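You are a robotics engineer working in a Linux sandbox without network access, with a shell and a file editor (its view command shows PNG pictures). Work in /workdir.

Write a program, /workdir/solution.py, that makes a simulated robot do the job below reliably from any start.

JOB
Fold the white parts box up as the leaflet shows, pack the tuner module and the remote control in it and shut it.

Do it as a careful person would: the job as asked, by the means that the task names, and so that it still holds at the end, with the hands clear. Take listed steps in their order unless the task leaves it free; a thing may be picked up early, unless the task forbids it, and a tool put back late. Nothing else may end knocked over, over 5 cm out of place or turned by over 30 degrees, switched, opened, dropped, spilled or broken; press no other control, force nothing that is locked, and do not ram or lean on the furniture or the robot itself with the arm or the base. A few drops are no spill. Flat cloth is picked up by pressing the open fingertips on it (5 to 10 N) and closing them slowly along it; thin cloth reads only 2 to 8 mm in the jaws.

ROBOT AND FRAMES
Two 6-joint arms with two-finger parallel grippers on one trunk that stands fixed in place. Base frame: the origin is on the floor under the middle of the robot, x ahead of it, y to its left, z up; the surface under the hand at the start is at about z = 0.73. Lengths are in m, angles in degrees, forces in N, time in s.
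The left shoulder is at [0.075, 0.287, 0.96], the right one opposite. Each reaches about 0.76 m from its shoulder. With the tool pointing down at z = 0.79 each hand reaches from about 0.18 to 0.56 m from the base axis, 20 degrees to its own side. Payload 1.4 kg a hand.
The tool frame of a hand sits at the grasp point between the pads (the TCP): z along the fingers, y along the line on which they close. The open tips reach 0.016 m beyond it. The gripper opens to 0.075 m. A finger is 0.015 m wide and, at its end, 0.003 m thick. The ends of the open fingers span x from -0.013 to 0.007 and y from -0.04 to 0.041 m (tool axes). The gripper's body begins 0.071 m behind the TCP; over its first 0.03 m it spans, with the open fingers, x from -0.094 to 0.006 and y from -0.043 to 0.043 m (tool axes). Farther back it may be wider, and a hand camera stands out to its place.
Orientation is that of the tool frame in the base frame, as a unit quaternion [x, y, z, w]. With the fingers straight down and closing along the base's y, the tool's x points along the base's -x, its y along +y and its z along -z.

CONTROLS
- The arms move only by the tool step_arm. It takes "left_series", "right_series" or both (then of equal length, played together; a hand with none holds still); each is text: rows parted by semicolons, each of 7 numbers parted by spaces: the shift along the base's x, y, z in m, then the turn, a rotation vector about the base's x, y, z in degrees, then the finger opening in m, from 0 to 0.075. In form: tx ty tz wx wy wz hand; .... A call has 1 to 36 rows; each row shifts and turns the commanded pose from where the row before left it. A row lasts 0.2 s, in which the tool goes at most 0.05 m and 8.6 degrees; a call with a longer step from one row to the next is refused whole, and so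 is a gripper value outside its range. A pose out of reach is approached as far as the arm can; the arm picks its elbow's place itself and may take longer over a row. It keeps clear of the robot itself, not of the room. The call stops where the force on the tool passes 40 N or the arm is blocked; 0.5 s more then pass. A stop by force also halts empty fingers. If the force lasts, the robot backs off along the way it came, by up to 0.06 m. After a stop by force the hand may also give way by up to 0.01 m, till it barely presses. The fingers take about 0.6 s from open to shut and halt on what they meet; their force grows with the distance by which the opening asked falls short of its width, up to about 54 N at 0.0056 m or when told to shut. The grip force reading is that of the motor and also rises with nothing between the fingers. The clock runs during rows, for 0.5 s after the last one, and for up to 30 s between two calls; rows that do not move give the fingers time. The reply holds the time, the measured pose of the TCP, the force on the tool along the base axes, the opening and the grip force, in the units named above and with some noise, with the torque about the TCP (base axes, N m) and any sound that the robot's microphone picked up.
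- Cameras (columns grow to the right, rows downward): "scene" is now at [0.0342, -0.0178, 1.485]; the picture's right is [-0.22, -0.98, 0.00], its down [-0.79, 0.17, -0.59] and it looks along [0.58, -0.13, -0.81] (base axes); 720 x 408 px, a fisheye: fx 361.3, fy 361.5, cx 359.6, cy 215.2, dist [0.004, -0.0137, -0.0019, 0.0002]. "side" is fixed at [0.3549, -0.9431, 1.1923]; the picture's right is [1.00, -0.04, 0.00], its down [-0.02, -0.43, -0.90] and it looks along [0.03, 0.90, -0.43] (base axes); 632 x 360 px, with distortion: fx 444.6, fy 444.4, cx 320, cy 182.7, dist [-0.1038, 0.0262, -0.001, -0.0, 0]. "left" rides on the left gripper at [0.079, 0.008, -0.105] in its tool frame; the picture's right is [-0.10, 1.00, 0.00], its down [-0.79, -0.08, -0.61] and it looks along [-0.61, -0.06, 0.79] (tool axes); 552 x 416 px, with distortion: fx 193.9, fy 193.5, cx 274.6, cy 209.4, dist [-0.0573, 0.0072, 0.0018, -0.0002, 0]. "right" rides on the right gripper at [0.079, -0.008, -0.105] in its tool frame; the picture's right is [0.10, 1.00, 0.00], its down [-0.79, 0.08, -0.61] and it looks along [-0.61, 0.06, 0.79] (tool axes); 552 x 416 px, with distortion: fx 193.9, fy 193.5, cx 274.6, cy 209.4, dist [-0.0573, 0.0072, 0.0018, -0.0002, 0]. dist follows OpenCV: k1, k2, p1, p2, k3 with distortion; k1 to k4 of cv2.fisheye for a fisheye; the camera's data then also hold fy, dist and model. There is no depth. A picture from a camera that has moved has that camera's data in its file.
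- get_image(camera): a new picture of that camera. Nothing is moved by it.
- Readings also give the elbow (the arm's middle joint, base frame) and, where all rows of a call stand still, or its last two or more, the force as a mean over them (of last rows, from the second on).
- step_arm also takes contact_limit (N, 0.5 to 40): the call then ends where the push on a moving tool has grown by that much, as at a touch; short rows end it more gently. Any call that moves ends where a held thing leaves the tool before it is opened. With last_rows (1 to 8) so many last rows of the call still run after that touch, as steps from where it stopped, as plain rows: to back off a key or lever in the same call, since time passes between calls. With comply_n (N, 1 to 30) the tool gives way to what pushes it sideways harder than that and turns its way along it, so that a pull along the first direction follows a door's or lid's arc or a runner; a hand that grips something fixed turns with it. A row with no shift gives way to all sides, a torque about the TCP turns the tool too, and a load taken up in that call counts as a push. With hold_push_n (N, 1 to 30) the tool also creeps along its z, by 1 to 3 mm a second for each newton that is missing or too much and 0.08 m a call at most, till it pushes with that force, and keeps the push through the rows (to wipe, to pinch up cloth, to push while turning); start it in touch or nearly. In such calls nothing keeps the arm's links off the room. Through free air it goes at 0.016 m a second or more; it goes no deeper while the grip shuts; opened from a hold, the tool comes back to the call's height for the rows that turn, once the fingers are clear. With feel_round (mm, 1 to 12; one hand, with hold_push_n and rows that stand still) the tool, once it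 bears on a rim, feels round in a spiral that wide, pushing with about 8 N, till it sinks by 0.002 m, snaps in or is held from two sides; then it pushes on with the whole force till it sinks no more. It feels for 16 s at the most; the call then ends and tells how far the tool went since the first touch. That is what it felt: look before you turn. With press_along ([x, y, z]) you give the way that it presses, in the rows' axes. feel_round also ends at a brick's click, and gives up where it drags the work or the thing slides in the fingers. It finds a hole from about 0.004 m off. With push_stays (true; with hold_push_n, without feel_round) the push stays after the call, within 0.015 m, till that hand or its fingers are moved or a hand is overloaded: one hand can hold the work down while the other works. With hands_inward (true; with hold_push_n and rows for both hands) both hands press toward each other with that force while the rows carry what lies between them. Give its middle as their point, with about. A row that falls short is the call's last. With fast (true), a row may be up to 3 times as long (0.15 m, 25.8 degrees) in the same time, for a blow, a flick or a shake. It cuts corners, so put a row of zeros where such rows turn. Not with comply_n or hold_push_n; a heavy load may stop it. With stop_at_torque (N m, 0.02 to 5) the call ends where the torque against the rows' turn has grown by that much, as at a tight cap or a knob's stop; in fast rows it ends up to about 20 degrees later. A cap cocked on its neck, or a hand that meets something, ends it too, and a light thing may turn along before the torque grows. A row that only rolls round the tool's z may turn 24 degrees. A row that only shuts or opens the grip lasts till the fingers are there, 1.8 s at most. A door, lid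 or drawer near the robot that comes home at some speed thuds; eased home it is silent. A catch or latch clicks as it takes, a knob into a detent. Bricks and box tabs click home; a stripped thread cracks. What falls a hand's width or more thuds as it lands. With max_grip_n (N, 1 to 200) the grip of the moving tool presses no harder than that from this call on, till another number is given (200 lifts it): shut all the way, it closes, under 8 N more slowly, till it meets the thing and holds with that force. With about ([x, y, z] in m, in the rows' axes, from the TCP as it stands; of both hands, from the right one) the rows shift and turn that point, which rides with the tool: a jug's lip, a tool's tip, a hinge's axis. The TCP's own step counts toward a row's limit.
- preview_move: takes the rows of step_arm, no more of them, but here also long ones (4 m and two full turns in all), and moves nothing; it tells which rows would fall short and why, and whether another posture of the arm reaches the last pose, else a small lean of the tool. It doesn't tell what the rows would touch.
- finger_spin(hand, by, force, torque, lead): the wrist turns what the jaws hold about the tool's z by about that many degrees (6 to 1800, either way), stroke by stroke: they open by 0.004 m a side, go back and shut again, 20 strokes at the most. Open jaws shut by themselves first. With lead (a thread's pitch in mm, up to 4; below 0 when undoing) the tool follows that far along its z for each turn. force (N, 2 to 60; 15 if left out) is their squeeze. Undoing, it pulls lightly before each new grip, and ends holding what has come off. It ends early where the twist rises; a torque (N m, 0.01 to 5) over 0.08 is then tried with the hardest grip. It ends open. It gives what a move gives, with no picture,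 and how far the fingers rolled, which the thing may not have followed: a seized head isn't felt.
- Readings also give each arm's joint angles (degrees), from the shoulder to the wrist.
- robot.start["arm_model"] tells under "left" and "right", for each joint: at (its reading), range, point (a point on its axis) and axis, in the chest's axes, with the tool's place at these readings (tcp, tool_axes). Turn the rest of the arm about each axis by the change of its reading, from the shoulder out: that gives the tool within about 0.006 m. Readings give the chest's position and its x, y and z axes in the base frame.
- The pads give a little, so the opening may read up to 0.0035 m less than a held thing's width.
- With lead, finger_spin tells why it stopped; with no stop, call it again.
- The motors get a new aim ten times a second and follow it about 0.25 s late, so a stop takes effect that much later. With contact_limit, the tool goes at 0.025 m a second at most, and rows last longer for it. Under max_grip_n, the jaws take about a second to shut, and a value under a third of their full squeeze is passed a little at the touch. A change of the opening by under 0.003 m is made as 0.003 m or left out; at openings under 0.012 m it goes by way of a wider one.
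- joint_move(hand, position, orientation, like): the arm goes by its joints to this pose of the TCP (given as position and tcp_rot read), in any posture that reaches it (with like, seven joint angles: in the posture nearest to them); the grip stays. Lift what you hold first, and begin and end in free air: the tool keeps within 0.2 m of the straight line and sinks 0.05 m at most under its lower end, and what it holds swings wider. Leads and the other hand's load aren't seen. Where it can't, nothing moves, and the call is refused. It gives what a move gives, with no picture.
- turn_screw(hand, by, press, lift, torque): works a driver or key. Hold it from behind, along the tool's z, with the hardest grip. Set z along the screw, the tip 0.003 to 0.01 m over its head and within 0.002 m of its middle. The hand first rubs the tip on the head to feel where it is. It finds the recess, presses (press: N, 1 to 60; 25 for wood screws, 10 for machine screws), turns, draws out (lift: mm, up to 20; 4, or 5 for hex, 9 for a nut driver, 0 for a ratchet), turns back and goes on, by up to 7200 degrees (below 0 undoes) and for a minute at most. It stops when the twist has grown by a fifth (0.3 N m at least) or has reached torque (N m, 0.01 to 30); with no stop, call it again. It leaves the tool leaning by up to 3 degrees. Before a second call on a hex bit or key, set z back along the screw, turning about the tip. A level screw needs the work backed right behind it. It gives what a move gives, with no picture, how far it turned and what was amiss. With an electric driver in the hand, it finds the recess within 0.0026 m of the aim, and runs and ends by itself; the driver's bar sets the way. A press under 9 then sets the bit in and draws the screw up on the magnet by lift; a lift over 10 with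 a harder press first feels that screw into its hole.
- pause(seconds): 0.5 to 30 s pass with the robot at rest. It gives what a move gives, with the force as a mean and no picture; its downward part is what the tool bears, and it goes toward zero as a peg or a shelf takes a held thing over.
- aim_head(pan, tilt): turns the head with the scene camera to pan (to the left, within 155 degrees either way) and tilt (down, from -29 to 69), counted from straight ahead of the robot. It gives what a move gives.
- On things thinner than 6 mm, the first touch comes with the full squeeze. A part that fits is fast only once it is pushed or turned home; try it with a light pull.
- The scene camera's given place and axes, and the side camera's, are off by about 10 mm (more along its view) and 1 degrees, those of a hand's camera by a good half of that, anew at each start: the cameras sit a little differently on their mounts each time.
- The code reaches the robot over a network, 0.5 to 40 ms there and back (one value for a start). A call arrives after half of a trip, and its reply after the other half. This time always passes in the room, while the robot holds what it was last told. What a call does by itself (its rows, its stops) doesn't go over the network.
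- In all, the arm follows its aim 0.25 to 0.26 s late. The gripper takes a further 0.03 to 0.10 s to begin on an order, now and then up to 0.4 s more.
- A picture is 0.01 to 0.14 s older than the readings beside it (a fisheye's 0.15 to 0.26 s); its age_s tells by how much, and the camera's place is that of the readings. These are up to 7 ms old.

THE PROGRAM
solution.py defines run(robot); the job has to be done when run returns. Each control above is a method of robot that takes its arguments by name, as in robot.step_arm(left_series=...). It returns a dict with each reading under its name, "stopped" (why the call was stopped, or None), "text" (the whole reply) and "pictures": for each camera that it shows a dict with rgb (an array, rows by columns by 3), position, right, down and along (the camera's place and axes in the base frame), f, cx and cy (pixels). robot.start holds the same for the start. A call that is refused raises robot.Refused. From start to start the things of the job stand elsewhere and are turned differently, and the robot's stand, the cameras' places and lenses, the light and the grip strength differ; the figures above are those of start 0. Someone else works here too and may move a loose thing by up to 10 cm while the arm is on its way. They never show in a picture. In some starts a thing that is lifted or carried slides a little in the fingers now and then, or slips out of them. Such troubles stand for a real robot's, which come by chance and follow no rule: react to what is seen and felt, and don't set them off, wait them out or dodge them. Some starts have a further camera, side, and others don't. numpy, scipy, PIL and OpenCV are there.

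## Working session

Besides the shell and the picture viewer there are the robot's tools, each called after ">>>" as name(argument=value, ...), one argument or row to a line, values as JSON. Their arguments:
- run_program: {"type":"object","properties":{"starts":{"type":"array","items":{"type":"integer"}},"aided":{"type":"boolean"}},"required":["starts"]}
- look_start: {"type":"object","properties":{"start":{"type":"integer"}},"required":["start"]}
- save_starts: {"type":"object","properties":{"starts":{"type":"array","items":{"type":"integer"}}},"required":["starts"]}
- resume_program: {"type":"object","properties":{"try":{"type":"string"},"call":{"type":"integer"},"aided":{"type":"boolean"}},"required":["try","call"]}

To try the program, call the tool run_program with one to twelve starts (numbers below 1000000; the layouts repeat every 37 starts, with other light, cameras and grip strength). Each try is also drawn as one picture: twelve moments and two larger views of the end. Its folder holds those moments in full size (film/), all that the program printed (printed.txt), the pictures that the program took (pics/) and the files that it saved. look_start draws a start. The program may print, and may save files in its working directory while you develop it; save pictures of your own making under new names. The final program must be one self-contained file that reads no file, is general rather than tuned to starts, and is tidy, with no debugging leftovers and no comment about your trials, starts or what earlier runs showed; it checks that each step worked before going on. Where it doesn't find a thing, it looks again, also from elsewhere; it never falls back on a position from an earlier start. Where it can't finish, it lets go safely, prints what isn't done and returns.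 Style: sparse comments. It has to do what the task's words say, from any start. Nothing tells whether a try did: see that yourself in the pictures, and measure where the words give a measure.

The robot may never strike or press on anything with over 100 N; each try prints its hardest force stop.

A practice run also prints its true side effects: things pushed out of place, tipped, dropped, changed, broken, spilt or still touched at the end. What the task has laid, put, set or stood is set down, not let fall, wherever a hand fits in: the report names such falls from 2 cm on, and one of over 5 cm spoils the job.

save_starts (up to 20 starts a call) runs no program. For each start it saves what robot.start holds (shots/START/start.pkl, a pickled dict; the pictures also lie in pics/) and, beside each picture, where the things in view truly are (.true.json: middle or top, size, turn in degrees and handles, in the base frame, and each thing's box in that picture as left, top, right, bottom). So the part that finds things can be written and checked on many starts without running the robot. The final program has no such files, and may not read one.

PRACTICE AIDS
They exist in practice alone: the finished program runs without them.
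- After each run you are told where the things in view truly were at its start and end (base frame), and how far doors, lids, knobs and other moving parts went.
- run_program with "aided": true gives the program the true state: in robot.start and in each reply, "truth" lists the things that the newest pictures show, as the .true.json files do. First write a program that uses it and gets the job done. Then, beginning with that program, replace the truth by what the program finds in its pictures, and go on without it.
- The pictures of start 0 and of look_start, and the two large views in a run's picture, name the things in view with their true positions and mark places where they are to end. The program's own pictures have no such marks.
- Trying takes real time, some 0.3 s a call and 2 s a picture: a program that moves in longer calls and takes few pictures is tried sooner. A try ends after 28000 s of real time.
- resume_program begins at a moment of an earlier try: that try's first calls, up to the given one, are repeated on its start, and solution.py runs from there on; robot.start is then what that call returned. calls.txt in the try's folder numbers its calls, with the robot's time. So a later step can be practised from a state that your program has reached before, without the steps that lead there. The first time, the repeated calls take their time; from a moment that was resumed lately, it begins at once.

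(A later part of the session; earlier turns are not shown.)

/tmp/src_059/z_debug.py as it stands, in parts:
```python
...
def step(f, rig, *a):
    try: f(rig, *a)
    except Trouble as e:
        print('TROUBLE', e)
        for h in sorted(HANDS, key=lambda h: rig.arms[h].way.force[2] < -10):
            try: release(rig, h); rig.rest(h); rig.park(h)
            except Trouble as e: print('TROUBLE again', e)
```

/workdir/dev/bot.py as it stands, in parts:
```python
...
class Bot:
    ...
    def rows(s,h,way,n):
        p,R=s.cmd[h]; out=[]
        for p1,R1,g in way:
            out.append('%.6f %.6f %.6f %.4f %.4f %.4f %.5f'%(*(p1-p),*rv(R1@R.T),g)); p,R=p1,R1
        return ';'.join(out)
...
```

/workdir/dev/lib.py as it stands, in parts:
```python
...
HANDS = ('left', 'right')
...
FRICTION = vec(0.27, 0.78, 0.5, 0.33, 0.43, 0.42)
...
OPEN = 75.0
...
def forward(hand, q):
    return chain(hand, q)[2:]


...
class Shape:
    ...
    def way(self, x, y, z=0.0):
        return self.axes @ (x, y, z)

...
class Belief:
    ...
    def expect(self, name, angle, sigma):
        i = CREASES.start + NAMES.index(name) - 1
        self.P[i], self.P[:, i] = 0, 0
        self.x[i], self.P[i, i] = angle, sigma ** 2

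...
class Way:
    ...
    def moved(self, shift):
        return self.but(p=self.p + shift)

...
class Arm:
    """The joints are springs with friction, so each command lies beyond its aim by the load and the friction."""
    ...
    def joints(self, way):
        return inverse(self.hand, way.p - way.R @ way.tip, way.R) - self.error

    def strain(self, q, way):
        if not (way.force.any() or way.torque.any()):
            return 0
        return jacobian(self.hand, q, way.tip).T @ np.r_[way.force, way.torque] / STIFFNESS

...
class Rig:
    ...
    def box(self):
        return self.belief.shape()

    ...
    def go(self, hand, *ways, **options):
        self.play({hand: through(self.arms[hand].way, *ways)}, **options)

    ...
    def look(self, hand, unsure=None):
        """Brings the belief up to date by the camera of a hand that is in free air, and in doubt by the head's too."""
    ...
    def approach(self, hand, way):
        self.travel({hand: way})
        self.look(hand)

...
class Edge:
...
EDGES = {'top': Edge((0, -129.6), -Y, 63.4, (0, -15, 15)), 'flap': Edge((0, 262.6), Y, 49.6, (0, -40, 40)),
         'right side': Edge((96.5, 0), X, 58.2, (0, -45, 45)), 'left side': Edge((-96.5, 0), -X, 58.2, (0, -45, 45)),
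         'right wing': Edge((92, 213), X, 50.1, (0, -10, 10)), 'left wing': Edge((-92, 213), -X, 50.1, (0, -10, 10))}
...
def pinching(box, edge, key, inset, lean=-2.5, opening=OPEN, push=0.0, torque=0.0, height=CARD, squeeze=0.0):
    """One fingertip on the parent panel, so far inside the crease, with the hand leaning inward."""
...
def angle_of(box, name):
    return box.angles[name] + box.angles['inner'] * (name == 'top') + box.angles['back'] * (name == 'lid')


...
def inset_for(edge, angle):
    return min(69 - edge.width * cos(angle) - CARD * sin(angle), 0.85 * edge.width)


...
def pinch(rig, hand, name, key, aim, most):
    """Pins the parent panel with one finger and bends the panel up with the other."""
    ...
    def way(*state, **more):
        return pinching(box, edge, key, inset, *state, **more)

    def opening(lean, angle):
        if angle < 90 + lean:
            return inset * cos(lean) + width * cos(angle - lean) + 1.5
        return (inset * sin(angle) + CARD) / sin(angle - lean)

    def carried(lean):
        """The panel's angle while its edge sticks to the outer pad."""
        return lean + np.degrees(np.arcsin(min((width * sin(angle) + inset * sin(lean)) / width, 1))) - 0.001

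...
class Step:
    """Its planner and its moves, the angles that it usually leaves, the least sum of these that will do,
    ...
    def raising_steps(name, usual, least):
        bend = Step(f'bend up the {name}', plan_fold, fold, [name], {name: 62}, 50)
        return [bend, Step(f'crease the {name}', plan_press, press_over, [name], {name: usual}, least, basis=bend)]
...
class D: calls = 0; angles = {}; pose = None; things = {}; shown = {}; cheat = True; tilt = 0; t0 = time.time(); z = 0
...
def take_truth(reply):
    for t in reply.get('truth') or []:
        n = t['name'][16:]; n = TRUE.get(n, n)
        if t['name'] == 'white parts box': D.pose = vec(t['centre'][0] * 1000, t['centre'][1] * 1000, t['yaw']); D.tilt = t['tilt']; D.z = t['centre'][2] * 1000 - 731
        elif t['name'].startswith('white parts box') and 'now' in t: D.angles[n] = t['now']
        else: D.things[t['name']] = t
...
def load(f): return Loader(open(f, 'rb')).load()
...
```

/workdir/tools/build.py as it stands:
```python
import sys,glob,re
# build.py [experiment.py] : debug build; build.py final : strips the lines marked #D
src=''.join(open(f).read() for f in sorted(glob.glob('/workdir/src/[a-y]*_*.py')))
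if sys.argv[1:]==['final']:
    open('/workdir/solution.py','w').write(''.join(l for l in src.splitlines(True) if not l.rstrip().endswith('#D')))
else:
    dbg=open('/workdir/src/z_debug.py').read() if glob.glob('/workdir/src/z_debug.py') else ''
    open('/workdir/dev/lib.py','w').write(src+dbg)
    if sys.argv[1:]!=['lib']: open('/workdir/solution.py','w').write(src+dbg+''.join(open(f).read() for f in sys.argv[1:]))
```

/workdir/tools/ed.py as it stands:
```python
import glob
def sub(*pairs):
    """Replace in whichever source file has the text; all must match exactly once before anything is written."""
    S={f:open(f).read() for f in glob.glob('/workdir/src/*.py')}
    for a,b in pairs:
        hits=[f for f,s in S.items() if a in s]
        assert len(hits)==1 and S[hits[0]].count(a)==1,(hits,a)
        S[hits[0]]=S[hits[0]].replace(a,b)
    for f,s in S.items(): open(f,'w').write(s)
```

```bash
cd /workdir; cat runs/081_start183/log.txt | cut -c1-220; cat /tmp/reg3_new.txt; python - <<'EOF'
import sys; sys.path.insert(0,'/workdir/dev')
from lib import *
import glob
ims=[load(f)['cam'].rgb[120:260,170:390,::-1] for f in sorted(glob.glob('runs/081_start183/p_*_right.pkl'))][:6]
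ims=[cv2.resize(i,None,fx=3,fy=3,interpolation=cv2.INTER_CUBIC) for i in ims]
cv2.imwrite('view/a.png',np.vstack([np.hstack(ims[:3]),np.hstack(ims[3:])]))
EOF
```

```text
time: 479.9
left_position: [0.2995, 0.3406, 0.9394]
left_tcp_rot: [0.0, 1.0, 0.001, 0.0]
left_force: [3.7, 0.0, 0.4]
left_torque: [-0.05, -0.07, -0.06]
left_grip_width: 0.0749
left_grip_force: 0.0
left_joint angles: [-8.1, 3.9, 0.0, 109.8, 66.3, 90.1, -8.1]
left_elbow: [0.0978, 0.305, 1.223]
right_position: [0.4235, -0.1411, 0.7519]
right_tcp_rot: [-0.115, 0.981, 0.05, 0.147]
right_force: [0.7, 0.1, 16.0]
right_torque: [0.13, 0.36, 0.06]
right_grip_width: 0.0749
right_grip_force: 0.1
right_joint angles: [22.2, 37.9, 0.0, 109.6, 14.8, 89.0, 9.0]
right_elbow: [0.2291, -0.231, 1.168]
right joints allow a turn about the tool's z of: [110.0, -130.0]
chest position: [-0.0002, 0.0001, 0.9599]
chest axes: [[1.0, 0.0, 0.0002], [0.0, 1.0, -0.0001], [-0.0002, 0.0001, 1.0]]
head pan, tilt: [0.0, 54.9]
1 pressed tips -23.3 -124.8 -3.3; -22.9 -199.7 -5.9; 0.1 0.3 0.1 -0.0 | r tip -23 -125 -3 err -8 -1 -6 F -1 1 -19 g 74.9 | LFear 87 RFear 84 Lside 87 Rside 86 LBear 97 RBear 100
4 bite tips -23.6 -126.7 -1.9; -23.4 -191.6 -4.2; 0.9 0.5 0.1 -0.1 | r tip -24 -124 -2 err -9 0 -5 F -1 0 -13 g 65.0 |
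6 lean 4 tips -23.7 -130.3 -1.4; -23.1 -192.7 4.6; 3.9 4.2 3.8 -0.1 | r tip -24 -126 -2 err -9 -2 -5 F -0 -1 -16 g 62.7 | inner 4 top 4
8 lean 10 tips -23.4 -128.8 -1.5; -22.6 -190.4 10.3; 2.9 7.3 6.6 -0.1 | r tip -23 -125 -2 err -8 -1 -5 F -0 -1 -19 g 62.7 | inner 7 top 7
10 lean 16 tips -23.3 -128.2 -0.5; -22.1 -187.9 17.2; 1.6 10.4 9.5 -0.1 | r tip -23 -124 -2 err -8 -0 -5 F -0 -1 -19 g 62.3 | inner 10 top 10
12 lean 22 tips -21.9 -128.5 -0.3; -20.2 -185.3 23.4; 0.1 0.5 -0.4 -0.1 | r tip -22 -125 -2 err -7 -1 -5 F -0 -1 -18 g 61.6 | inner -0 top 0
14 lean 28 tips -21.6 -126.4 -0.0; -19.6 -180.6 29.2; 0.1 0.5 -0.4 -0.1 | r tip -22 -123 -2 err -7 1 -5 F -0 -1 -18 g 61.6 |
629 with rival 137
065_start75/p_311_right.pkl left wing true 100.6 bel 90 mean 99 0.71@105 w132 e53 | 0.78@90 w134 e61
065_start75/p_359_right.pkl right wing true 102.4 bel 85 mean 99 0.68@85 w99 e40 | 0.64@105 w99 e33
065_start75/p_375_right.pkl right wing true 103.5 bel 82 mean 99 0.71@82 w106 e43 | 0.61@122 w137 e43
065_start75/p_449_right.pkl lid true 13.1 bel 24 mean 12 0.73@24 w146 e53
065_start75/p_546_left.pkl lid true 94.2 bel 92 mean 88 0.31@78 w47 e7 | 0.62@92 w41 e12
065_start77/p_019_left.pkl left side true 0.1 bel 17 mean 26 0.77@2 w71 e38 | 0.74@17 w95 e45
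065_start77/p_028_left.pkl left side true 0.3 bel 34 mean 26 0.64@34 w95 e35
065_start77/p_038_left.pkl left side true 0.0 bel -0 mean 73 0.79@-0 w89 e47 | 0.71@34 w112 e49
065_start77/p_394_left.pkl inner true 105.39999999999999 bel 112 mean 51 0.59@-4 w61 e20 | 0.55@50 w57 e14
065_start80/p_466_right.pkl lid true 13.8 bel 22 mean 12 0.55@5 w129 e35 | 0.72@22 w131 e52
065_start80/p_563_left.pkl lid true 93.2 bel 93 mean 88 0.17@69 w33 e-4 | 0.45@93 w51 e14
065_start81/p_019_right.pkl right side true 19.0 bel 19 mean 26 0.83@19 w90 e51 | 0.84@18 w89 e52
065_start81/p_354_right.pkl right wing true 101.1 bel 111 mean 99 0.73@111 w112 e41 | 0.70@80 w93 e43
065_start81/p_371_right.pkl left wing true 0.3 bel -1 mean 30 0.84@-1 w106 e54 | 0.84@0 w106 e54
065_start81/p_411_right.pkl left wing true 96.7 bel 85 mean 99 0.82@85 w98 e40 | 0.64@110 w119 e36
065_start81/p_461_right.pkl lid true 12.4 bel 25 mean 12 0.76@25 w157 e49 | 0.51@0 w127 e15
065_start81/p_549_left.pkl lid true 93.2 bel 93 mean 88 0.39@59 w68 e14 | 0.59@93 w48 e19
065_start82/p_086_right.pkl right side true 21.0 bel 22 mean 26 0.84@22 w88 e50 | 0.79@21 w88 e49
065_start84/p_346_left.pkl right wing true 102.3 bel 104 mean 99 0.82@104 w81 e38 | 0.76@82 w83 e38
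065_start84/p_393_right.pkl left wing true 101.4 bel 123 mean 99 0.78@102 w96 e38 | 0.71@123 w134 e43
065_start88/p_294_left.pkl left wing true 100.4 bel 90 mean 99 0.83@90 w94 e49 | 0.73@124 w129 e50
065_start88/p_351_left.pkl right wing true 100.9 bel 122 mean 99 0.78@101 w86 e35 | 0.63@122 w121 e40
065_start88/p_394_left.pkl lid true 12.4 bel 22 mean 12 0.71@22 w153 e64
065_start88/p_497_right.pkl lid true 92.9 bel 100 mean 88 0.58@100 w49 e21 | 0.60@118 w54 e22
065_start89/p_044_right.pkl right side true 20.9 bel 20 mean 26 0.83@20 w72 e43 | 0.77@8 w72 e40
075_start114/p_028_left.pkl left side true 21.4 bel 29 mean 31 0.64@29 w100 e37
075_start114/p_038_left.pkl left side true 11.2 bel 51 mean 73 0.70@51 w112 e51 | 0.79@12 w95 e50
075_start114/p_048_left.pkl left side true 10.1 bel 52 mean 74 0.77@52 w114 e56 | 0.84@7 w99 e55
075_start114/p_058_left.pkl left side true 9.7 bel 52 mean 74 0.78@52 w112 e56 | 0.77@52 w112 e56
075_start114/p_068_left.pkl left side true 9.6 bel 53 mean 74 0.77@53 w110 e56 | 0.83@6 w95 e53
075_start114/p_078_left.pkl left side true 9.2 bel 54 mean 74 0.76@54 w109 e56 | 0.76@54 w110 e56
075_start114/p_418_right.pkl left wing true 102.4 bel 103 mean 99 0.77@103 w115 e50 | 0.75@85 w116 e50
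075_start114/p_435_right.pkl right wing true 0.4 bel 1 mean 30 0.75@1 w174 e78 | 0.76@4 w175 e78
075_start114/p_475_right.pkl right wing true 98.6 bel 99 mean 99 0.80@99 w84 e37 | 0.63@122 w126 e35
075_start114/p_639_left.pkl lid true 93.9 bel 93 mean 88 0.30@76 w38 e0 | 0.49@93 w41 e13
075_start116/p_111_right.pkl right side true 20.6 bel 21 mean 26 0.80@21 w82 e47 | 0.74@15 w83 e45
075_start116/p_346_right.pkl left wing true 101.4 bel 102 mean 99 0.75@102 w82 e33 | 0.80@82 w82 e36
075_start116/p_363_right.pkl right wing true 25.0 bel 25 mean 30 0.73@25 w152 e68 | 0.73@24 w153 e68
075_start116/p_394_right.pkl right wing true 100.0 bel 101 mean 99 0.77@101 w104 e42 | 0.73@123 w148 e41
075_start116/p_435_right.pkl lid true 13.1 bel 23 mean 12 0.67@23 w125 e53
075_start116/p_521_left.pkl lid true 93.2 bel 88 mean 88 0.25@68 w38 e1 | 0.27@92 w48 e14
075_start119/p_301_right.pkl left wing true 96.9 bel 98 mean 99 0.81@98 w102 e42 | 0.82@80 w82 e45
075_start119/p_358_right.pkl right wing true 100.4 bel 115 mean 99 0.73@101 w92 e37 | 0.67@115 w123 e42
075_start119/p_399_right.pkl lid true 9.7 bel 21 mean 12 0.70@21 w152 e62
075_start119/p_512_left.pkl lid true 94.2 bel 95 mean 88 0.42@62 w63 e7 | 0.54@95 w40 e14
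075_start120/p_094_left.pkl right side true 51.3 bel 51 mean 74 0.86@51 w175 e85 | 0.87@92 w134 e72
075_start120/p_349_right.pkl right wing true 25.8 bel 27 mean 30 0.65@27 w123 e45 | 0.61@30 w123 e46
075_start120/p_372_right.pkl right wing true 101.0 bel 82 mean 99 0.72@82 w96 e43 | 0.65@125 w128 e44
075_start120/p_445_right.pkl left wing true 100.9 bel 101 mean 99 0.73@101 w106 e39 | 0.70@122 w139 e42
075_start120/p_520_right.pkl lid true 9.4 bel 23 mean 12 0.72@23 w132 e56
075_start120/p_637_left.pkl lid true 93.3 bel 88 mean 88 0.29@67 w46 e3 | 0.26@9 w80 e3
076_start127/p_164_left.pkl left side true 18.9 bel 19 mean 26 0.78@19 w114 e52 | 0.74@17 w114 e51
076_start127/p_359_right.pkl right wing true 26.2 bel 25 mean 30 0.73@25 w151 e66 | 0.73@24 w151 e66
076_start127/p_368_right.pkl right wing true 36.7 bel 36 mean 46 0.76@36 w150 e64 | 0.76@36 w150 e64
076_start127/p_390_right.pkl right wing true 99.8 bel 101 mean 99 0.74@101 w76 e28 | 0.79@82 w55 e31
076_start127/p_438_right.pkl left wing true 100.3 bel 82 mean 99 0.69@101 w80 e25 | 0.77@82 w80 e28
076_start127/p_488_right.pkl lid true 16.6 bel 14 mean 14 0.28@4 w113 e3 | 0.32@25 w120 e3
076_start127/p_576_left.pkl lid true 94.0 bel 92 mean 88 0.29@68 w45 e2 | 0.63@92 w40 e17
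076_start128/p_290_right.pkl right wing true 100.4 bel 101 mean 99 0.76@101 w82 e35 | 0.68@84 w79 e32
076_start128/p_338_right.pkl left wing true 102.3 bel 103 mean 99 0.81@103 w89 e39 | 0.80@85 w88 e40
076_start128/p_388_right.pkl lid true 10.5 bel 20 mean 12 0.72@20 w149 e59
076_start128/p_485_left.pkl lid true 93.7 bel 109 mean 88 0.58@94 w36 e11 | 0.48@109 w43 e15
076_start131/p_354_right.pkl right wing true 1.1 bel 11 mean 30 0.82@11 w146 e71 | 0.81@14 w148 e71
076_start131/p_372_right.pkl right wing true 30.5 bel 32 mean 37 0.83@32 w150 e72 | 0.82@31 w150 e72
076_start131/p_394_right.pkl right wing true 102.4 bel 103 mean 99 0.79@103 w119 e57 | 0.82@82 w106 e55
076_start131/p_501_right.pkl lid true 12.6 bel 22 mean 12 0.70@22 w144 e65
076_start131/p_590_left.pkl lid true 93.1 bel 88 mean 88 0.27@92 w40 e-0 | 0.25@69 w27 e2
076_start132/p_308_right.pkl right wing true 99.2 bel 100 mean 99 0.82@100 w94 e43 | 0.80@82 w95 e45
076_start132/p_365_right.pkl left wing true 99.2 bel 100 mean 99 0.84@100 w98 e44 | 0.81@82 w98 e46
076_start132/p_406_right.pkl lid true 12.6 bel 20 mean 12 0.78@20 w128 e54
076_start132/p_493_left.pkl lid true 93.7 bel 93 mean 88 0.33@67 w45 e1 | 0.54@93 w49 e13
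076_start133/p_359_right.pkl left wing true 101.6 bel 102 mean 99 0.81@102 w89 e41 | 0.77@82 w89 e42
076_start133/p_407_right.pkl right wing true 100.1 bel 101 mean 99 0.72@101 w105 e39 | 0.66@123 w149 e41
076_start133/p_466_right.pkl lid true 11.0 bel 19 mean 12 0.71@19 w148 e63
076_start133/p_553_left.pkl lid true 94.0 bel 88 mean 88 0.20@72 w33 e-5 | 0.10@93 w46 e4
076_start135/p_301_right.pkl left wing true 98.1 bel 99 mean 99 0.78@99 w83 e35 | 0.64@119 w121 e36
076_start135/p_385_right.pkl right wing true 101.1 bel 90 mean 99 0.68@90 w90 e37 | 0.67@107 w88 e27
076_start135/p_435_right.pkl lid true 9.9 bel 22 mean 12 0.70@22 w140 e58
076_start135/p_531_left.pkl lid true 93.6 bel 94 mean 88 0.32@66 w46 e3 | 0.50@94 w51 e13
076_start136/p_019_left.pkl right side true 7.1 bel 26 mean 26 0.25@56 w89 e1 | 0.09@18 w76 e-20
076_start136/p_023_left.pkl right side true 4.7 bel 38 mean 38 0.15@47 w80 e-10 | 0.20@67 w43 e-4
076_start136/p_030_left.pkl right side true 5.9 bel 45 mean 74 0.67@45 w91 e44 | 0.81@6 w75 e41
076_start136/p_039_left.pkl right side true 25.0 bel 29 mean 29 0.11@22 w96 e-25 | 0.12@42 w105 e-26
076_start136/p_043_left.pkl right side true 2.8 bel 35 mean 35 0.07@51 w83 e-24 | 0.00@25 w75 e-30
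076_start136/p_434_left.pkl lid true 9.8 bel 20 mean 12 0.71@20 w144 e65
076_start136/p_558_right.pkl lid true 94.3 bel 96 mean 88 0.20@83 w46 e-2 | 0.50@96 w51 e25
076_start139/p_330_left.pkl right wing true 98.9 bel 99 mean 99 0.75@99 w111 e48 | 0.74@116 w137 e50
076_start139/p_386_left.pkl left wing true 1.3 bel 2 mean 31 0.77@2 w174 e73 | 0.78@3 w174 e72
076_start139/p_395_left.pkl left wing true 1.4 bel 2 mean 30 0.80@2 w176 e71 | 0.79@4 w176 e70
076_start139/p_404_left.pkl left wing true 14.3 bel 15 mean 31 0.79@15 w179 e75 | 0.78@17 w179 e74
076_start139/p_413_left.pkl left wing true 32.4 bel 32 mean 38 0.78@32 w182 e74 | 0.78@32 w182 e73
076_start139/p_435_left.pkl left wing true 99.0 bel 115 mean 99 0.58@115 w124 e47 | 0.65@78 w88 e42
076_start139/p_451_left.pkl left wing true 100.3 bel 78 mean 99 0.63@108 w111 e28 | 0.70@78 w90 e32
076_start139/p_467_left.pkl left wing true 100.3 bel 116 mean 99 0.58@116 w119 e44 | 0.73@101 w85 e36
076_start139/p_518_left.pkl lid true 11.6 bel 31 mean 14 0.57@31 w137 e38 | 0.40@14 w136 e13
076_start139/p_623_right.pkl lid true 94.8 bel 88 mean 88 0.25@71 w31 e1 | 0.21@95 w48 e-5
076_start140/p_396_right.pkl right wing true 102.1 bel 85 mean 99 0.75@103 w102 e49 | 0.79@85 w104 e52
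076_start140/p_444_right.pkl left wing true 101.2 bel 121 mean 99 0.75@102 w122 e53 | 0.71@121 w156 e58
076_start140/p_596_left.pkl lid true 93.4 bel 93 mean 88 0.18@77 w45 e-5 | 0.56@93 w44 e12
076_start141/p_267_right.pkl right wing true 27.8 bel 27 mean 30 0.71@27 w177 e71 | 0.70@27 w177 e71
076_start141/p_289_right.pkl right wing true 101.9 bel 108 mean 99 0.65@108 w103 e35 | 0.63@80 w86 e37
076_start141/p_337_right.pkl left wing true 102.3 bel 85 mean 99 0.76@103 w79 e31 | 0.79@85 w77 e35
076_start141/p_378_right.pkl lid true 12.6 bel 23 mean 12 0.67@23 w145 e67
076_start141/p_475_left.pkl lid true 94.5 bel 88 mean 88 0.30@72 w31 e-1 | 0.28@91 w40 e3
076_start143/p_312_right.pkl right wing true 26.9 bel 26 mean 30 0.75@26 w157 e74 | 0.74@24 w156 e74
076_start143/p_330_right.pkl right wing true 70.3 bel 70 mean 74 0.72@70 w143 e64 | 0.67@57 w141 e63
076_start143/p_343_right.pkl right wing true 98.8 bel 99 mean 99 0.78@99 w81 e35 | 0.77@4 w61 e35
076_start143/p_391_right.pkl left wing true 100.1 bel 126 mean 99 0.74@101 w76 e29 | 0.70@126 w111 e35
076_start143/p_442_right.pkl lid true 14.4 bel 22 mean 12 0.62@22 w129 e40
076_start143/p_529_left.pkl lid true 94.1 bel 95 mean 88 0.26@68 w39 e-2 | 0.50@95 w48 e12
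080_start183/p_062_left.pkl left side true 61.2 bel 62 mean 73 0.73@62 w97 e38 | 0.78@98 w58 e30
080_start183/p_266_right.pkl inner true 9.9 bel 9 mean 8 0.65@2 w120 e47 | 0.65@-0 w120 e47
```

View /workdir/view/a.png

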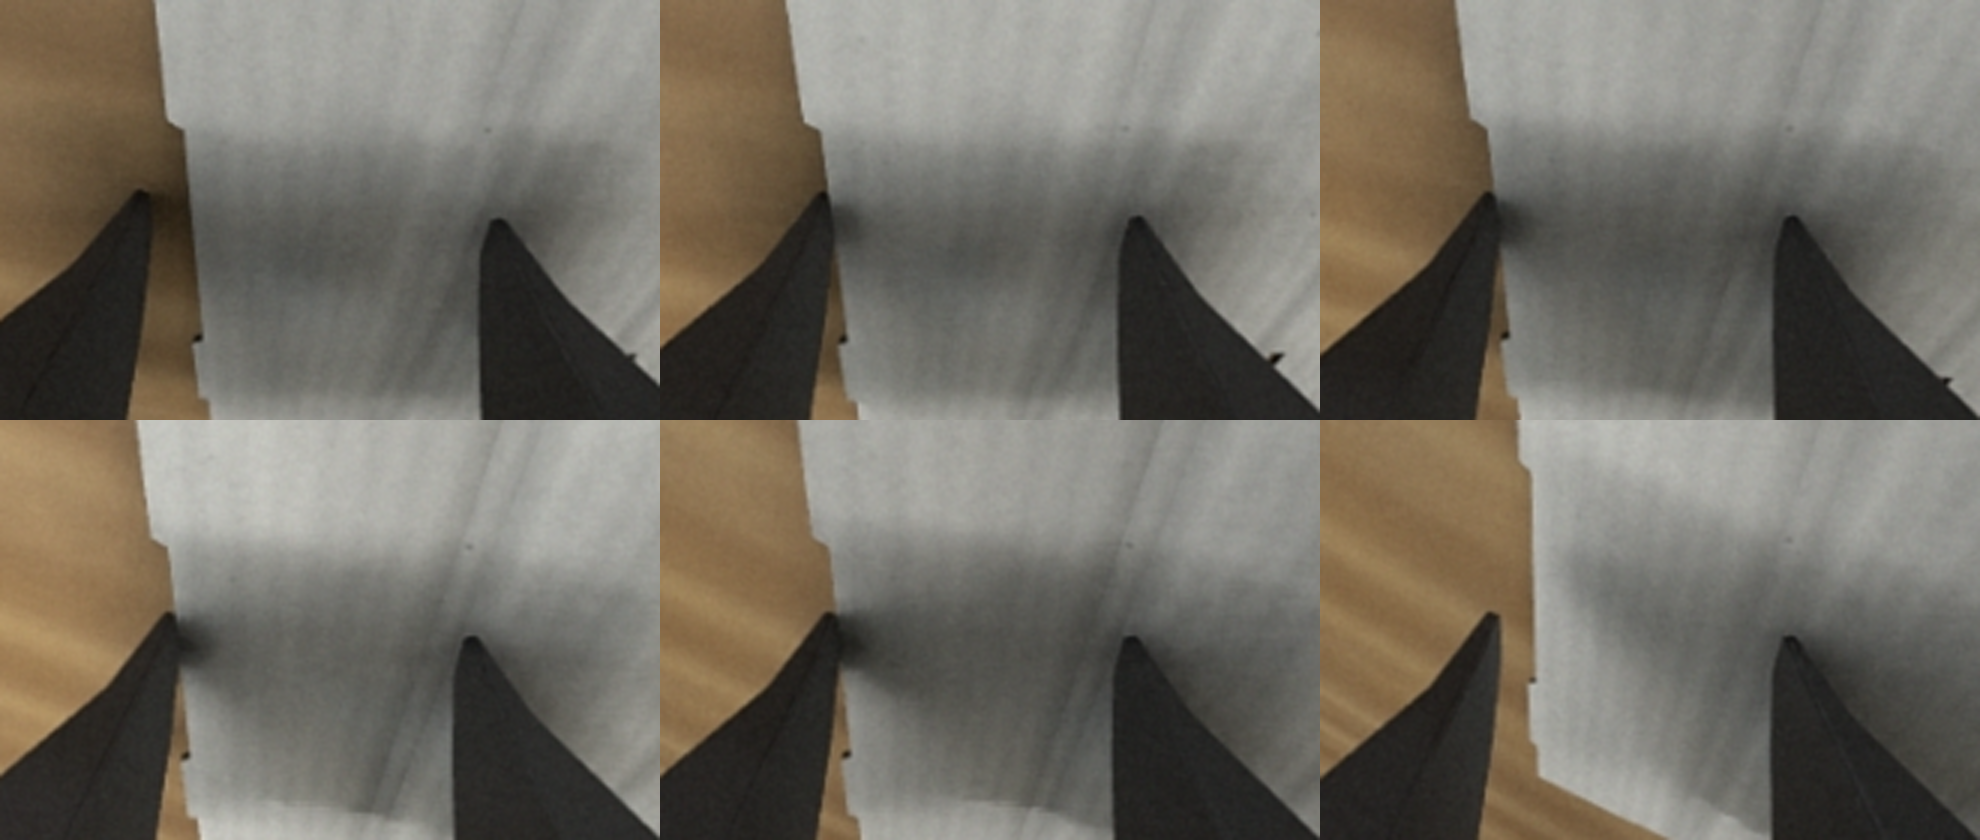

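```bash
cd /workdir; python - <<'EOF'
import pickle,numpy as np,collections
R=pickle.load(open('/tmp/reg3_lib.pkl','rb')); G=collections.defaultdict(list)
for f,n,t,a,seen,mean in R:
    k=n.split()[-1]; G[k,int(round(mean/12))*12].append(t-mean*(2 if k=='inner' else 1))
for k in sorted(G): v=np.array(G[k]); print(k,len(v),np.percentile(v,[0,10,50,90,100]).round())
EOF
cat src/i_lid.py | grep -n "expect" ; grep -n expect src/h_pack.py src/j_place.py
```

```text
('flap', 24) 4 [-15. -14.  -8.  -5.  -4.]
('flap', 36) 21 [-27. -10.  -5.  -4.  -3.]
('flap', 48) 29 [-7. -5. -2.  1.  4.]
('inner', 12) 73 [-13. -11.  -7.  -4.  -2.]
('inner', 48) 1 [3. 3. 3. 3. 3.]
('lid', 12) 20 [-2. -2.  1.  3.  4.]
('lid', 24) 18 [-5. -5. -3. -2. -0.]
('lid', 36) 2 [-7. -7. -7. -7. -7.]
('lid', 84) 20 [5. 5. 6. 7. 7.]
('side', 0) 1 [-0. -0. -0. -0. -0.]
('side', 12) 1 [2. 2. 2. 2. 2.]
('side', 24) 74 [-27. -25.  -8.  -5.  -4.]
('side', 36) 67 [-33. -10.  -7.  -4.  -3.]
('side', 48) 43 [-9. -7. -4. -0.  1.]
('side', 72) 70 [-73. -46. -10.  -7.  14.]
('side', 84) 1 [10. 10. 10. 10. 10.]
('side', 96) 1 [-36. -36. -36. -36. -36.]
('wing', 0) 1 [-1. -1. -1. -1. -1.]
('wing', 24) 48 [-30. -29. -13.  -3.   3.]
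('wing', 36) 26 [-29. -28.  -8.  -4.  -3.]
('wing', 48) 24 [-9. -7. -6. -3. -2.]
('wing', 72) 40 [-15. -14.  -6.  -2.  -1.]
('wing', 96) 44 [-2.  0.  2.  4.  5.]
56:    rig.belief.expect('back', top * 0.21, 4)
57:    rig.belief.expect('lid', top * 0.2, 7)
95:    rig.belief.expect('back', 46, 4)
96:    rig.belief.expect('lid', lid + 5, 7)
162:    rig.belief.expect('back', 62, 5)
163:    rig.belief.expect('lid', 40, 12)
183:    rig.belief.expect('flap', 62, 8)
198:        rig.belief.expect(name, angle, sigma)
```

```bash
cd /workdir; sed -n 25,202p src/i_lid.py
```

```text
    workers, card = [], box.standing(family('back'))
    for hand, *key in itertools.product(HANDS, ('right wing', 'left wing'), (15, 35, 50), (1, -1), (78, 68, 58)):
        top = key[3]
        states = [(0, 0, 30, 50), (10, top - 10), (top + 5, -5, 0, 0, 1), (36, top - 36, 30, 70)]
        option = Option(rig, hand, key, [lifting(box, key, *state) for state in states], card, (78 - top) / 30)
        option.limit(Option(rig, hand, key, [lifting(box, key, 0, 0, 30)], box.standing([key[0]])).margin)
        workers.append(option)
    return with_holder(rig, box, workers, FLOOR, box.folded({'back': 83}).standing())


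def lift_lid(rig, worker, holder):
    """Works both creases of the lid by one wing, till a finger can get under it."""
    hand, key, top = worker.hand, worker.key, worker.key[3]

    def way(*state):
        return lifting(rig.box, key, *state)
    rig.park(hand)
    hold(rig, holder)
    rig.approach(hand, way(rig.box.angles['back'], rig.box.angles['lid'], 30, 70))
    first = rig.box.angles['back'], rig.box.angles['lid'], 0, 0, 0
    bent, upright, last = (10, top - 10, 0, 0, 0), (top + 5, -5, 0, 0, 1), (36, top - 36, 0, 0, 0)
    rig.go(hand, way(*first[:2], 30, 35), way(*first[:2], 30))
    rig.play({hand: [way(*first)] * 3 + [way(*state) for state in between(first, bent, count=10)] + [way(*bent)] * 15})
    note(rig, hand, 'bent')  #D
    rig.play({hand: [way(*state) for state in between(bent, upright, count=12)]})
    note(rig, hand, 'upright')  #D
    rig.call('pause', seconds=5)
    free = way(*last[:2], 30)
    rig.play({hand: [way(*state) for state in between(upright, last, count=8)] + [free] * 3 + line(free, way(*last[:2], 30, 70), 4)})
    note(rig, hand, 'let go')  #D
    rig.belief.doubt(SLOTS['box'], (3, 3, 1.5))
    rig.belief.expect('back', top * 0.21, 4)
    rig.belief.expect('lid', top * 0.2, 7)
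    rig.look(hand)
    rig.park(hand)
    release(rig, holder.hand)


def raising(box, key, back, lid, load=0.0, off=0.0, most=70):
    """Shut fingers behind the back wall's top, the hand low enough to stay under the lid."""
    lean = np.clip(120 - back - lid, 40, most)
    way = nudging(box.folded({'back': back, 'lid': lid}), 'back', key, 126, lean, 0.0, load * back_push(back), facing=-1)
    return way.moved(box.way(0, off, off / 4 + (70 - most) * 3))


def plan_raise(rig, box):
    states = [(20, 15, 0, 160, 40), (20, 15, 0, 130), (20, 15), (60, 15, 1), (90, 15, 1.4)]
    workers = [Option(rig, hand, key, [raising(box, key, *state) for state in states], [], abs(key[0]) / 100 + abs(key[2]) / 60)
               for hand in HANDS for key in NUDGES]
    return with_holder(rig, box, workers, FLOOR, box.folded({'back': 90, 'lid': 22}).standing())


def raise_back(rig, worker, holder):
    """Holds the back wall upright till its crease has set."""
    hand, key = worker.hand, worker.key

    def way(*state):
        return raising(rig.box, key, *state)
    rig.park(hand)
    hold(rig, holder)
    rig.approach(hand, way(rig.box.angles['back'], rig.box.angles['lid'], 0, 160, 40))
    back, lid = rig.box.angles['back'], rig.box.angles['lid']
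    rig.go(hand, *(way(back, lid, 0, off) for off in (130, 60, 30, 15, 6)))
    note(rig, hand, 'under')  #D
    rig.play({hand: [way(*state) for state in between((back, lid, 0), (back + 15, lid, 1), (75, lid, 1), (90, lid, 1.4), count=5)]})
    note(rig, hand, 'raised')  #D
    rig.call('pause', seconds=15)
    rig.play({hand: [way(*state) for state in between((90, lid, 1.4, 0), (48, lid, 0, 0), (48, lid, 0, 110), count=8)]})
    note(rig, hand, 'away')  #D
    rig.belief.doubt(SLOTS['box'], (3, 3, 1.5))
    rig.belief.expect('back', 46, 4)
    rig.belief.expect('lid', lid + 5, 7)
    rig.look(hand)
    release(rig, holder.hand)


def shutting(box, key, back, lid, ahead=0.0, torque=0.0):
    """A fingertip on the lid that pushes forward with a given force, and down as hard as this torque takes."""
    lean, reach = np.interp(back + lid, (70, 125, 150), (50, 28, 18)), np.interp(lid, (25, 55), (47, 50))
    way = nudging(box.folded({'back': back, 'lid': lid}), 'lid', key, 129.7 + reach, lean, facing=-1)
    return way.but(force=box.way(0, -ahead, -max((torque / reach - ahead * cos(lid)) / max(sin(lid), 0.7), 0)))


def stopping(box, key, off=0.0, push=0.0):
    """Shut fingers at the outside of the front wall."""
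    return nudging(box, 'front', key, -119, 32, 0.0, push).moved(box.way(0, -off))


def tucking(box, key, lid, flap, load=0.0, off=0.0):
    """The side of a finger against the flap's edge, pushing it toward the lid's crease."""
    box = box.folded({'back': 90, 'lid': lid, 'flap': flap})
    way = nudging(box, 'flap', key, 312, np.interp(flap, (60, 108), (0, 17)))
    push = load * STIFF * 175 * (12 + 0.47 * flap) / (133 * 49.6 * sin(flap))
    return way.but(tip=vec(-4, way.tip[1] * 3.8, -2), force=(box.point(0, 71.5, 70) - way.p) * push).moved(box.way(0, -off))


def closing(box, key, lid, push=0.0):
    """The hand that tucked the flap, now on the lid's front."""
    return nudging(box.folded({'back': 90, 'lid': lid}), 'lid', key, 240, 20, 0.0, push)


def felt_lid(box, arm):
    """The lid's angle, from where a fingertip lies on it."""
    _, y, z = (arm.here().p - box.origin) @ box.axes
    return azimuth((z - 59.7, 71.5 - y)) + np.degrees(CARD / 2 / np.hypot(z - 59.7, 71.5 - y))


def plan_lid(rig, box):
    states = [(48, 15), (88, 35, 2, 70), (90, 58, 3, 200), (90, 78, 4, 700)]
    found = [(-np.inf, -9, None, None)]
    for hand in HANDS:
        workers = [Option(rig, hand, key, [shutting(box, key, *state) for state in states], [], abs(key[2]) / 60)
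                   for key in NUDGES if key[0] == 0]
        helpers = [Option(rig, other(hand), key, [stopping(box, key), tucking(box, key, 58, 50, 0, 30),
                                                  tucking(box, key, 58, 110, 1), closing(box, key, 90, 10)], [], abs(key[2]) / 60)
                   for key in NUDGES if key[0] == 0]
        found.append(best_pair(workers, helpers))
    return max(found, key=lambda f: f[0])[1:]


def shut_lid(rig, worker, second):
    """One hand brings the lid over, close to its crease, so that the back wall is up before the wings come down.
    The other keeps the box from sliding, and then tucks in the flap, whose spring is what holds the lid shut."""
    hand, helper, key = worker.hand, second.hand, second.key

    def entry(off):
        return shutting(rig.box, worker.key, rig.box.angles['back'], rig.box.angles['lid']).moved(rig.box.way(0, off, off / 4))
    rig.approach(helper, stopping(rig.box, key, 15).moved(Z * 50))
    rig.go(helper, stopping(rig.box, key, 10), stopping(rig.box, key, 3), stopping(rig.box, key))
    rig.approach(hand, entry(100))
    rig.go(hand, entry(40), entry(20), entry(10), entry(3))
    box, back, lid = rig.box, rig.box.angles['back'], rig.box.angles['lid']
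    states = between((back, lid, 0, 0), (max(back, 70), max(lid, 27), 1, 45), (88, max(lid, 35), 1.8, 70),
                     (90, max(lid, 48), 2, 105), (90, 58, 1.8, 125), (90, 58, 0.8, 110), count=6)
    rig.play({hand: [shutting(box, worker.key, *state) for state in states],
              helper: [stopping(box, key, 0, state[2] * 0.5) for state in states]})
    note(rig, hand, 'over', fmt([felt_lid(box, rig.arms[hand])]))  #D
    rig.belief.expect('back', 62, 5)
    rig.belief.expect('lid', 40, 12)
    if felt_lid(box, rig.arms[hand]) < 45:
        raise Trouble('the wings did not go into the box')
    flap = box.angles['flap']
    rig.go(helper, stopping(box, key, 8), stopping(box, key, 55).moved(Z * 15), tucking(box, key, 58, flap, 0, 35),
           tucking(box, key, 58, flap, 0, 15), tucking(box, key, 58, flap, 0, 5))
    note(rig, helper, 'ready')  #D
    states = [(58, flap, 0), (58, flap + 12, 0.7), (58, 85, 1), (57, 110, 1.15), (58, 110, 1.15)]
    for a, b in zip(states, states[1:]):
        rig.play({helper: [tucking(box, key, *state) for state in between(a, b, count=6)],
                  hand: [shutting(box, worker.key, 90, lid, 0.8 + 2 * load, 110 + 70 * load)
                         for lid, _, load in between(a, b, count=6)]})
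        note(rig, helper, fmt(b)); note(rig, hand, '')  #D
    for state in (64, 3.7, 350), (70, 4, 500), (76, 4, 650):
        rig.play({hand: line(rig.arms[hand].way, shutting(box, worker.key, 90, *state), 5)})
        note(rig, hand, fmt(state), fmt([felt_lid(box, rig.arms[hand])])); note(rig, helper, '')  #D
    free = tucking(box, key, 58, 110, 0, 20).moved(Z * 5)
    rig.play({helper: line(rig.arms[helper].way, free, 6),
              hand: line(rig.arms[hand].way, shutting(box, worker.key, 90, 80, 1.5, 220), 6)})
    note(rig, hand, 'tucked', fmt([felt_lid(box, rig.arms[hand])]))  #D
    rig.belief.expect('flap', 62, 8)
    if felt_lid(box, rig.arms[hand]) < 75:
        raise Trouble('the flap did not go into the box')
    rig.go(helper, free.moved(box.way(0, -10, 50)), closing(box, key, 65), closing(box, key, 74))
    rig.play({helper: [closing(box, key, lid) for lid in np.linspace(76, 90, 8)],
              hand: line(rig.arms[hand].way, shutting(box, worker.key, 90, 88, 2, 200), 8)})
    for push in (1, 2, 3, 4.5, 6, 8):
        if felt_lid(box, rig.arms[helper]) < 90.5:
            rig.go(helper, closing(box, key, 92, push))
    note(rig, helper, 'shut', fmt([felt_lid(box, rig.arms[helper])]))  #D
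    rig.call('pause', seconds=15)
    release(rig, hand)
    release(rig, helper)
    note(rig, helper, 'both off')  #D
    for name, angle, sigma in (('back', 88, 2), ('lid', 88, 10), ('flap', 86, 2), ('right back ear', 92, 2), ('left back ear', 92, 2)):
        rig.belief.expect(name, angle, sigma)
    rig.park(hand)
    rig.park(helper)
    rig.call('pause', seconds=5)
    rig.look(helper)
```

```bash
cd /workdir; PYTHONPATH=tools python - <<'EOF'
from ed import sub
sub(('''            angles, scores = np.arange(low, min(mean + 3 * sigma, 130), 2.5), []
''','''            high = mean + sigma * (3 if 'ear' in loose[i] or sigma > 16 else 1.5)
            angles, scores = np.arange(low, min(high, 130), 2.5), []
'''),
('''tries[-1] if rival > first + 3 else tries[0]''','''tries[-1] if tries[-1][0] > tries[0][0] + 0.05 and rival > first - 5 else tries[0]'''),
('''    rows = [way(first, opening(0, carried(0)), 22, torque, squeeze=bite)] * 2
''','''    rows = [way(first, opening(0, carried(0)), 22, torque, squeeze=bite)] * 4
'''),
('''        rows.append(way(lean, span, 20, 250, squeeze=min(bite + 2, span - end + 5 * (not slides))))
''','''        squeeze = min(bite + 2, span - end + 5 * (not slides)) + 3 * (name == 'top' and lean > most / 2)
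        rows.append(way(lean, span, 20, 250, squeeze=squeeze))
'''),
('''    rig.approach(hand, way(rig.box.angles[name], 14).moved(Z * 45))
    angle = rig.box.angles[name]
''','''    rig.approach(hand, way(min(rig.box.angles[name], 68), 14).moved(Z * 45))
    angle = min(rig.box.angles[name], 68)
'''),
('''    def done(self, rig, slack=0):
        if not self.usual:
            return self.subject[0].packed
        return sum(rig.box.angles[name] for name in self.usual) >= self.least - slack
''','''    def progress(self, rig):
        return sum(rig.box.angles[name] for name in self.usual)

    def done(self, rig):
        return self.progress(rig) >= self.least if self.usual else self.subject[0].packed
'''),
('''    return [raising_steps(first + ' side', 87, 77),
            [*raising_steps(second + ' side', 87, 77), *ears,
             Step('bend the top of the front wall', plan_fold, fold, ['top'], {'top': 8, 'inner': 8}, 8),
             Step('roll the front wall over the ears', plan_roll, roll_front, (), {'front': 90, 'top': 82, 'inner': 98}, 255)],
''','''    top = Step('bend the top of the front wall', plan_fold, fold, ['top'], {'top': 8, 'inner': 8}, 8)
    roll = Step('roll the front wall over the ears', plan_roll, roll_front, (), {'front': 90, 'top': 82, 'inner': 98}, 255, basis=top)
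    return [raising_steps(first + ' side', 87, 77),
            [*raising_steps(second + ' side', 87, 77), *ears, top, roll],
'''),
('''    step, rig.failed, troubled = steps[0], set(), False
''','''    step, rig.failed, troubled, begun = steps[0], set(), False, False
'''),
('''            if step.done(rig):
                return
''','''            if begun and step.done(rig):
                return
'''),
('''not step.basis.done(rig, 10):''','''step.progress(rig) < 0.8 * step.basis.least:'''),
('''                step.moves(rig, *step.subject, *options)
''','''                begun = True
                step.moves(rig, *step.subject, *options)
'''))
EOF
cat > exp/e.py <<'EOF'
def run(robot):
    sys.stdout = open('log.txt', 'w', buffering=1)
    import types; sys.modules.setdefault(Rig.__module__, types.SimpleNamespace(**globals()))
    rig = Rig.__new__(Rig); rig.robot, rig.reply, rig.heard, rig.table, rig.carrying, rig.failed = robot, robot.start, '', None, None, set()
    rig.belief = load('/tmp/079_start183.pkl')[0]; rig.belief.expect('top', 0, 0.3); rig.belief.expect('inner', 0, 0.3)
    rig.arms = {h: Arm(h, rig.belief, robot.start) for h in HANDS}; take_truth(robot.start)
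    hand, name, key = 'right', 'top', (-15, -1, 12)
    arm = rig.arms[hand]; box, edge = rig.box, EDGES[name]
    arm.way = pinching(box, edge, key, inset_for(edge, 0), -2.5, OPEN, 22, -500)
    q = arm.joints(arm.way); arm.command = forward(hand, q + arm.strain(q, arm.way) + FRICTION * np.sign(arm.strain(q, arm.way)))
    play = Rig.play; c = Rig.call
    def skip(*a, **k): Rig.play = play
    def loud(rig, control, **k):
        r = c(rig, control, **k); print(control, 'g', rig.reply['right_grip_width'], rig.reply['right_grip_force'], D.angles['top'], D.angles['inner'], D.angles['front']); return r
    Rig.play, Rig.call = skip, loud
    pinch(rig, hand, name, key, 17, 28); rig.look(hand); print(angle_of(rig.box, 'top'))
    for k in range(3):
        if angle_of(rig.box, 'top') >= 10: break
        def hover(height): return pinching(rig.box, edge, key, inset_for(edge, angle_of(rig.box, name)), height=height)
        rig.go(hand, hover(70), hover(14)); rig.look(hand); rig.go(hand, hover(8))
        pinch(rig, hand, name, key, 17, 28); rig.look(hand); print(angle_of(rig.box, 'top'))
EOF
python tools/build.py exp/e.py; python tools/build.py lib; (python /tmp/reg3.py lib > /tmp/reg3_new.txt 2>&1 &)
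```

```text
(no output)
```

>>> resume_program(
  try="079_start183",
  call=237,
  aided=true,
)

```text
start 183: the program ran to its end; ended at 547 s after 27 calls; force stops 0; side effects: none; picture: runs/082_start183/film.png
truly, at the start (base frame, m): white parts box middle [0.495, -0.036, 0.731], turned 12.0 degrees; tuner module middle [0.559, 0.385, 0.738], turned 132.0 degrees; white parts box inside top [0.495, -0.034, 0.733], turned 12.0 degrees; remote control middle [0.509, -0.469, 0.738], turned -153.0 degrees; white parts box left front ear middle [0.393, -0.158, 0.731], turned to -0.0 degrees (shut 90.0, open 0.0); white parts box left lid wing middle [0.341, 0.135, 0.731], turned to 0.0 degrees (shut 90.0, open 0.0); white parts box inner wall middle [0.53, -0.197, 0.731], turned to -0.0 degrees (shut 90.0, open 0.0); white parts box wall top middle [0.523, -0.166, 0.731], turned to -0.0 degrees (shut 90.0, open 0.0); white parts box left back ear middle [0.352, 0.033, 0.731], turned to 0.0 degrees (shut 90.0, open 0.0); white parts box front wall middle [0.516, -0.135, 0.731], turned to -0.0 degrees (shut 90.0, open 0.0); white parts box left side middle [0.372, -0.063, 0.731], turned to 0.0 degrees (shut 90.0, open 0.0); white parts box lid middle [0.453, 0.156, 0.731], turned to -0.0 degrees (shut 90.0, open 0.0); white parts box back wall middle [0.474, 0.062, 0.731], turned to -0.0 degrees (shut 90.0, open 0.0); white parts box lid flap middle [0.434, 0.245, 0.731], turned to -0.0 degrees (shut 90.0, open 0.0); white parts box right front ear middle [0.638, -0.105, 0.731], turned to -0.0 degrees (shut 90.0, open 0.0); white parts box right lid wing middle [0.564, 0.183, 0.731], turned to 0.0 degrees (shut 90.0, open 0.0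)
truly, at the end (base frame, m): white parts box middle [0.408, 0.01, 0.732], turned 11.0 degrees; tuner module middle [0.559, 0.385, 0.738], turned 132.0 degrees; white parts box inside top [0.407, 0.011, 0.733], turned 11.0 degrees; remote control middle [0.509, -0.469, 0.738], turned -153.0 degrees; white parts box inner wall middle [0.438, -0.152, 0.738], turned to 7.7 degrees (shut 90.0, open 0.0); white parts box wall top middle [0.432, -0.121, 0.732], turned to 4.3 degrees (shut 90.0, open 0.0); white parts box front wall middle [0.426, -0.09, 0.732], turned to -0.3 degrees (shut 90.0, open 0.0); white parts box left front ear middle [0.353, -0.072, 0.762], turned to 86.3 degrees (shut 90.0, open 0.0); white parts box right front ear middle [0.489, -0.048, 0.763], turned to 84.1 degrees (shut 90.0, open 0.0); white parts box left side middle [0.311, -0.008, 0.761], turned to 87.1 degrees (shut 90.0, open 0.0); white parts box right side middle [0.505, 0.028, 0.761], turned to 85.4 degrees (shut 90.0, open 0.0); white parts box lid flap middle [0.355, 0.292, 0.732], turned to 0.1 degrees (shut 90.0, open 0.0); white parts box left back ear middle [0.328, 0.061, 0.762], turned to 96.8 degrees (shut 90.0, open 0.0); white parts box right back ear middle [0.465, 0.085, 0.763], turned to 99.5 degrees (shut 90.0, open 0.0); white parts box lid middle [0.372, 0.202, 0.731], turned to 0.0 degrees (shut 90.0, open 0.0); white parts box left lid wing middle [0.259, 0.185, 0.732], turned to 0.1 degrees (shut 90.0, open 0.0)
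truly, parts that move: white parts box left front ear turns from 90 (shut) to 0 (open) degrees: -0 at the start, -0 to 86.6 on the way, 86.3 at the end; white parts box left lid wing turns from 90 (shut) to 0 (open) degrees: 0 at the start, 0 to 0.1 on the way, 0.1 at the end; white parts box inner wall turns from 90 (shut) to 0 (open) degrees: -0 at the start, -0 to 22.5 on the way, 7.7 at the end; white parts box wall top turns from 90 (shut) to 0 (open) degrees: -0 at the start, -0 to 18.3 on the way, 4.3 at the end; white parts box left back ear turns from 90 (shut) to 0 (open) degrees: 0 at the start, 0 to 97.2 on the way, 96.8 at the end; white parts box front wall turns from 90 (shut) to 0 (open) degrees: -0 at the start, -0.3 to -0 on the way, -0.3 at the end; white parts box left side turns from 90 (shut) to 0 (open) degrees: 0 at the start, 0 to 87.2 on the way, 87.1 at the end; white parts box lid turns from 90 (shut) to 0 (open) degrees: -0 at the start, -0 to -0 on the way, 0 at the end
```

```bash
cd /workdir; cat runs/082_start183/log.txt | cut -c1-200
```

```text
step_arm g 0.0578 0.1 0.3 0.2 -0.1
step_arm g 0.0745 0.1 0.8 0.2 -0.1
step_arm g 0.0749 0.0 0.7 0.2 -0.1
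step_arm g 0.0749 0.1 0.7 0.2 -0.1
4 pinch from 0 inset 6 top 30 end 66 wait 12.0 | r tip -3 -121 79 err 12 3 4 F -1 -1 2 g 74.9 | LFear 86 RFear 84 Lside 87 Rside 86 LBear 97 RBear 100
joint_move g 0.0749 0.0 0.7 0.2 -0.1
get_image g 0.0749 0.0 0.7 0.2 -0.1
   6 VISION right True 0.81 -30.4 -1.3 1.6 {}
-1.6326645655087813
step_arm g 0.0749 0.0 0.7 0.2 -0.1
joint_move g 0.0749 0.0 0.7 0.2 -0.1
get_image g 0.0749 0.0 0.7 0.2 -0.1
   9 VISION right True 0.71 -29.2 -0.6 1.0 {}
step_arm g 0.0749 0.1 0.7 0.2 -0.1
step_arm g 0.0749 0.1 0.7 0.2 -0.0
step_arm g 0.0581 7.3 16.4 17.1 -0.2
step_arm g 0.0745 0.1 3.0 4.4 -0.2
step_arm g 0.0749 0.1 3.0 4.4 -0.0
step_arm g 0.0749 0.1 3.0 4.4 -0.0
15 pinch from -1 inset 6 top 30 end 66 wait 12.0 | r tip -17 -127 74 err -2 -3 -1 F -0 -0 3 g 74.9 | inner 4 top 3 | box moved -1 -3 0 tilt 0
joint_move g 0.0749 0.1 3.0 4.4 -0.0
get_image g 0.0749 0.1 3.0 4.4 -0.0
   17 VISION right True 0.75 -28.6 -0.9 0.7 {}
7.315355426637504
step_arm g 0.0749 0.1 3.0 4.4 -0.0
joint_move g 0.0749 0.0 3.0 4.4 -0.0
get_image g 0.0749 0.0 3.0 4.4 -0.0
   20 VISION right True 0.70 -29.1 -1.0 0.7 {}
step_arm g 0.0749 0.1 3.0 4.4 -0.0
step_arm g 0.0749 0.1 3.0 4.4 -0.1
step_arm g 0.0574 6.1 18.3 22.5 -0.1
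step_arm g 0.0749 0.0 4.3 7.7 -0.3
step_arm g 0.0749 0.1 4.3 7.7 -0.3
25 pinch from 7 inset 6 top 37 end 65 wait 8.0 | r tip -17 -126 71 err -2 -2 -4 F -1 -1 4 g 74.9 | inner 8 | box moved 0 3 0 tilt 0
joint_move g 0.0749 0.0 4.3 7.7 -0.3
get_image g 0.0749 0.0 4.3 7.7 -0.3
   27 VISION right True 0.80 -29.7 -2.8 0.2 {}
12.342071667613874
```

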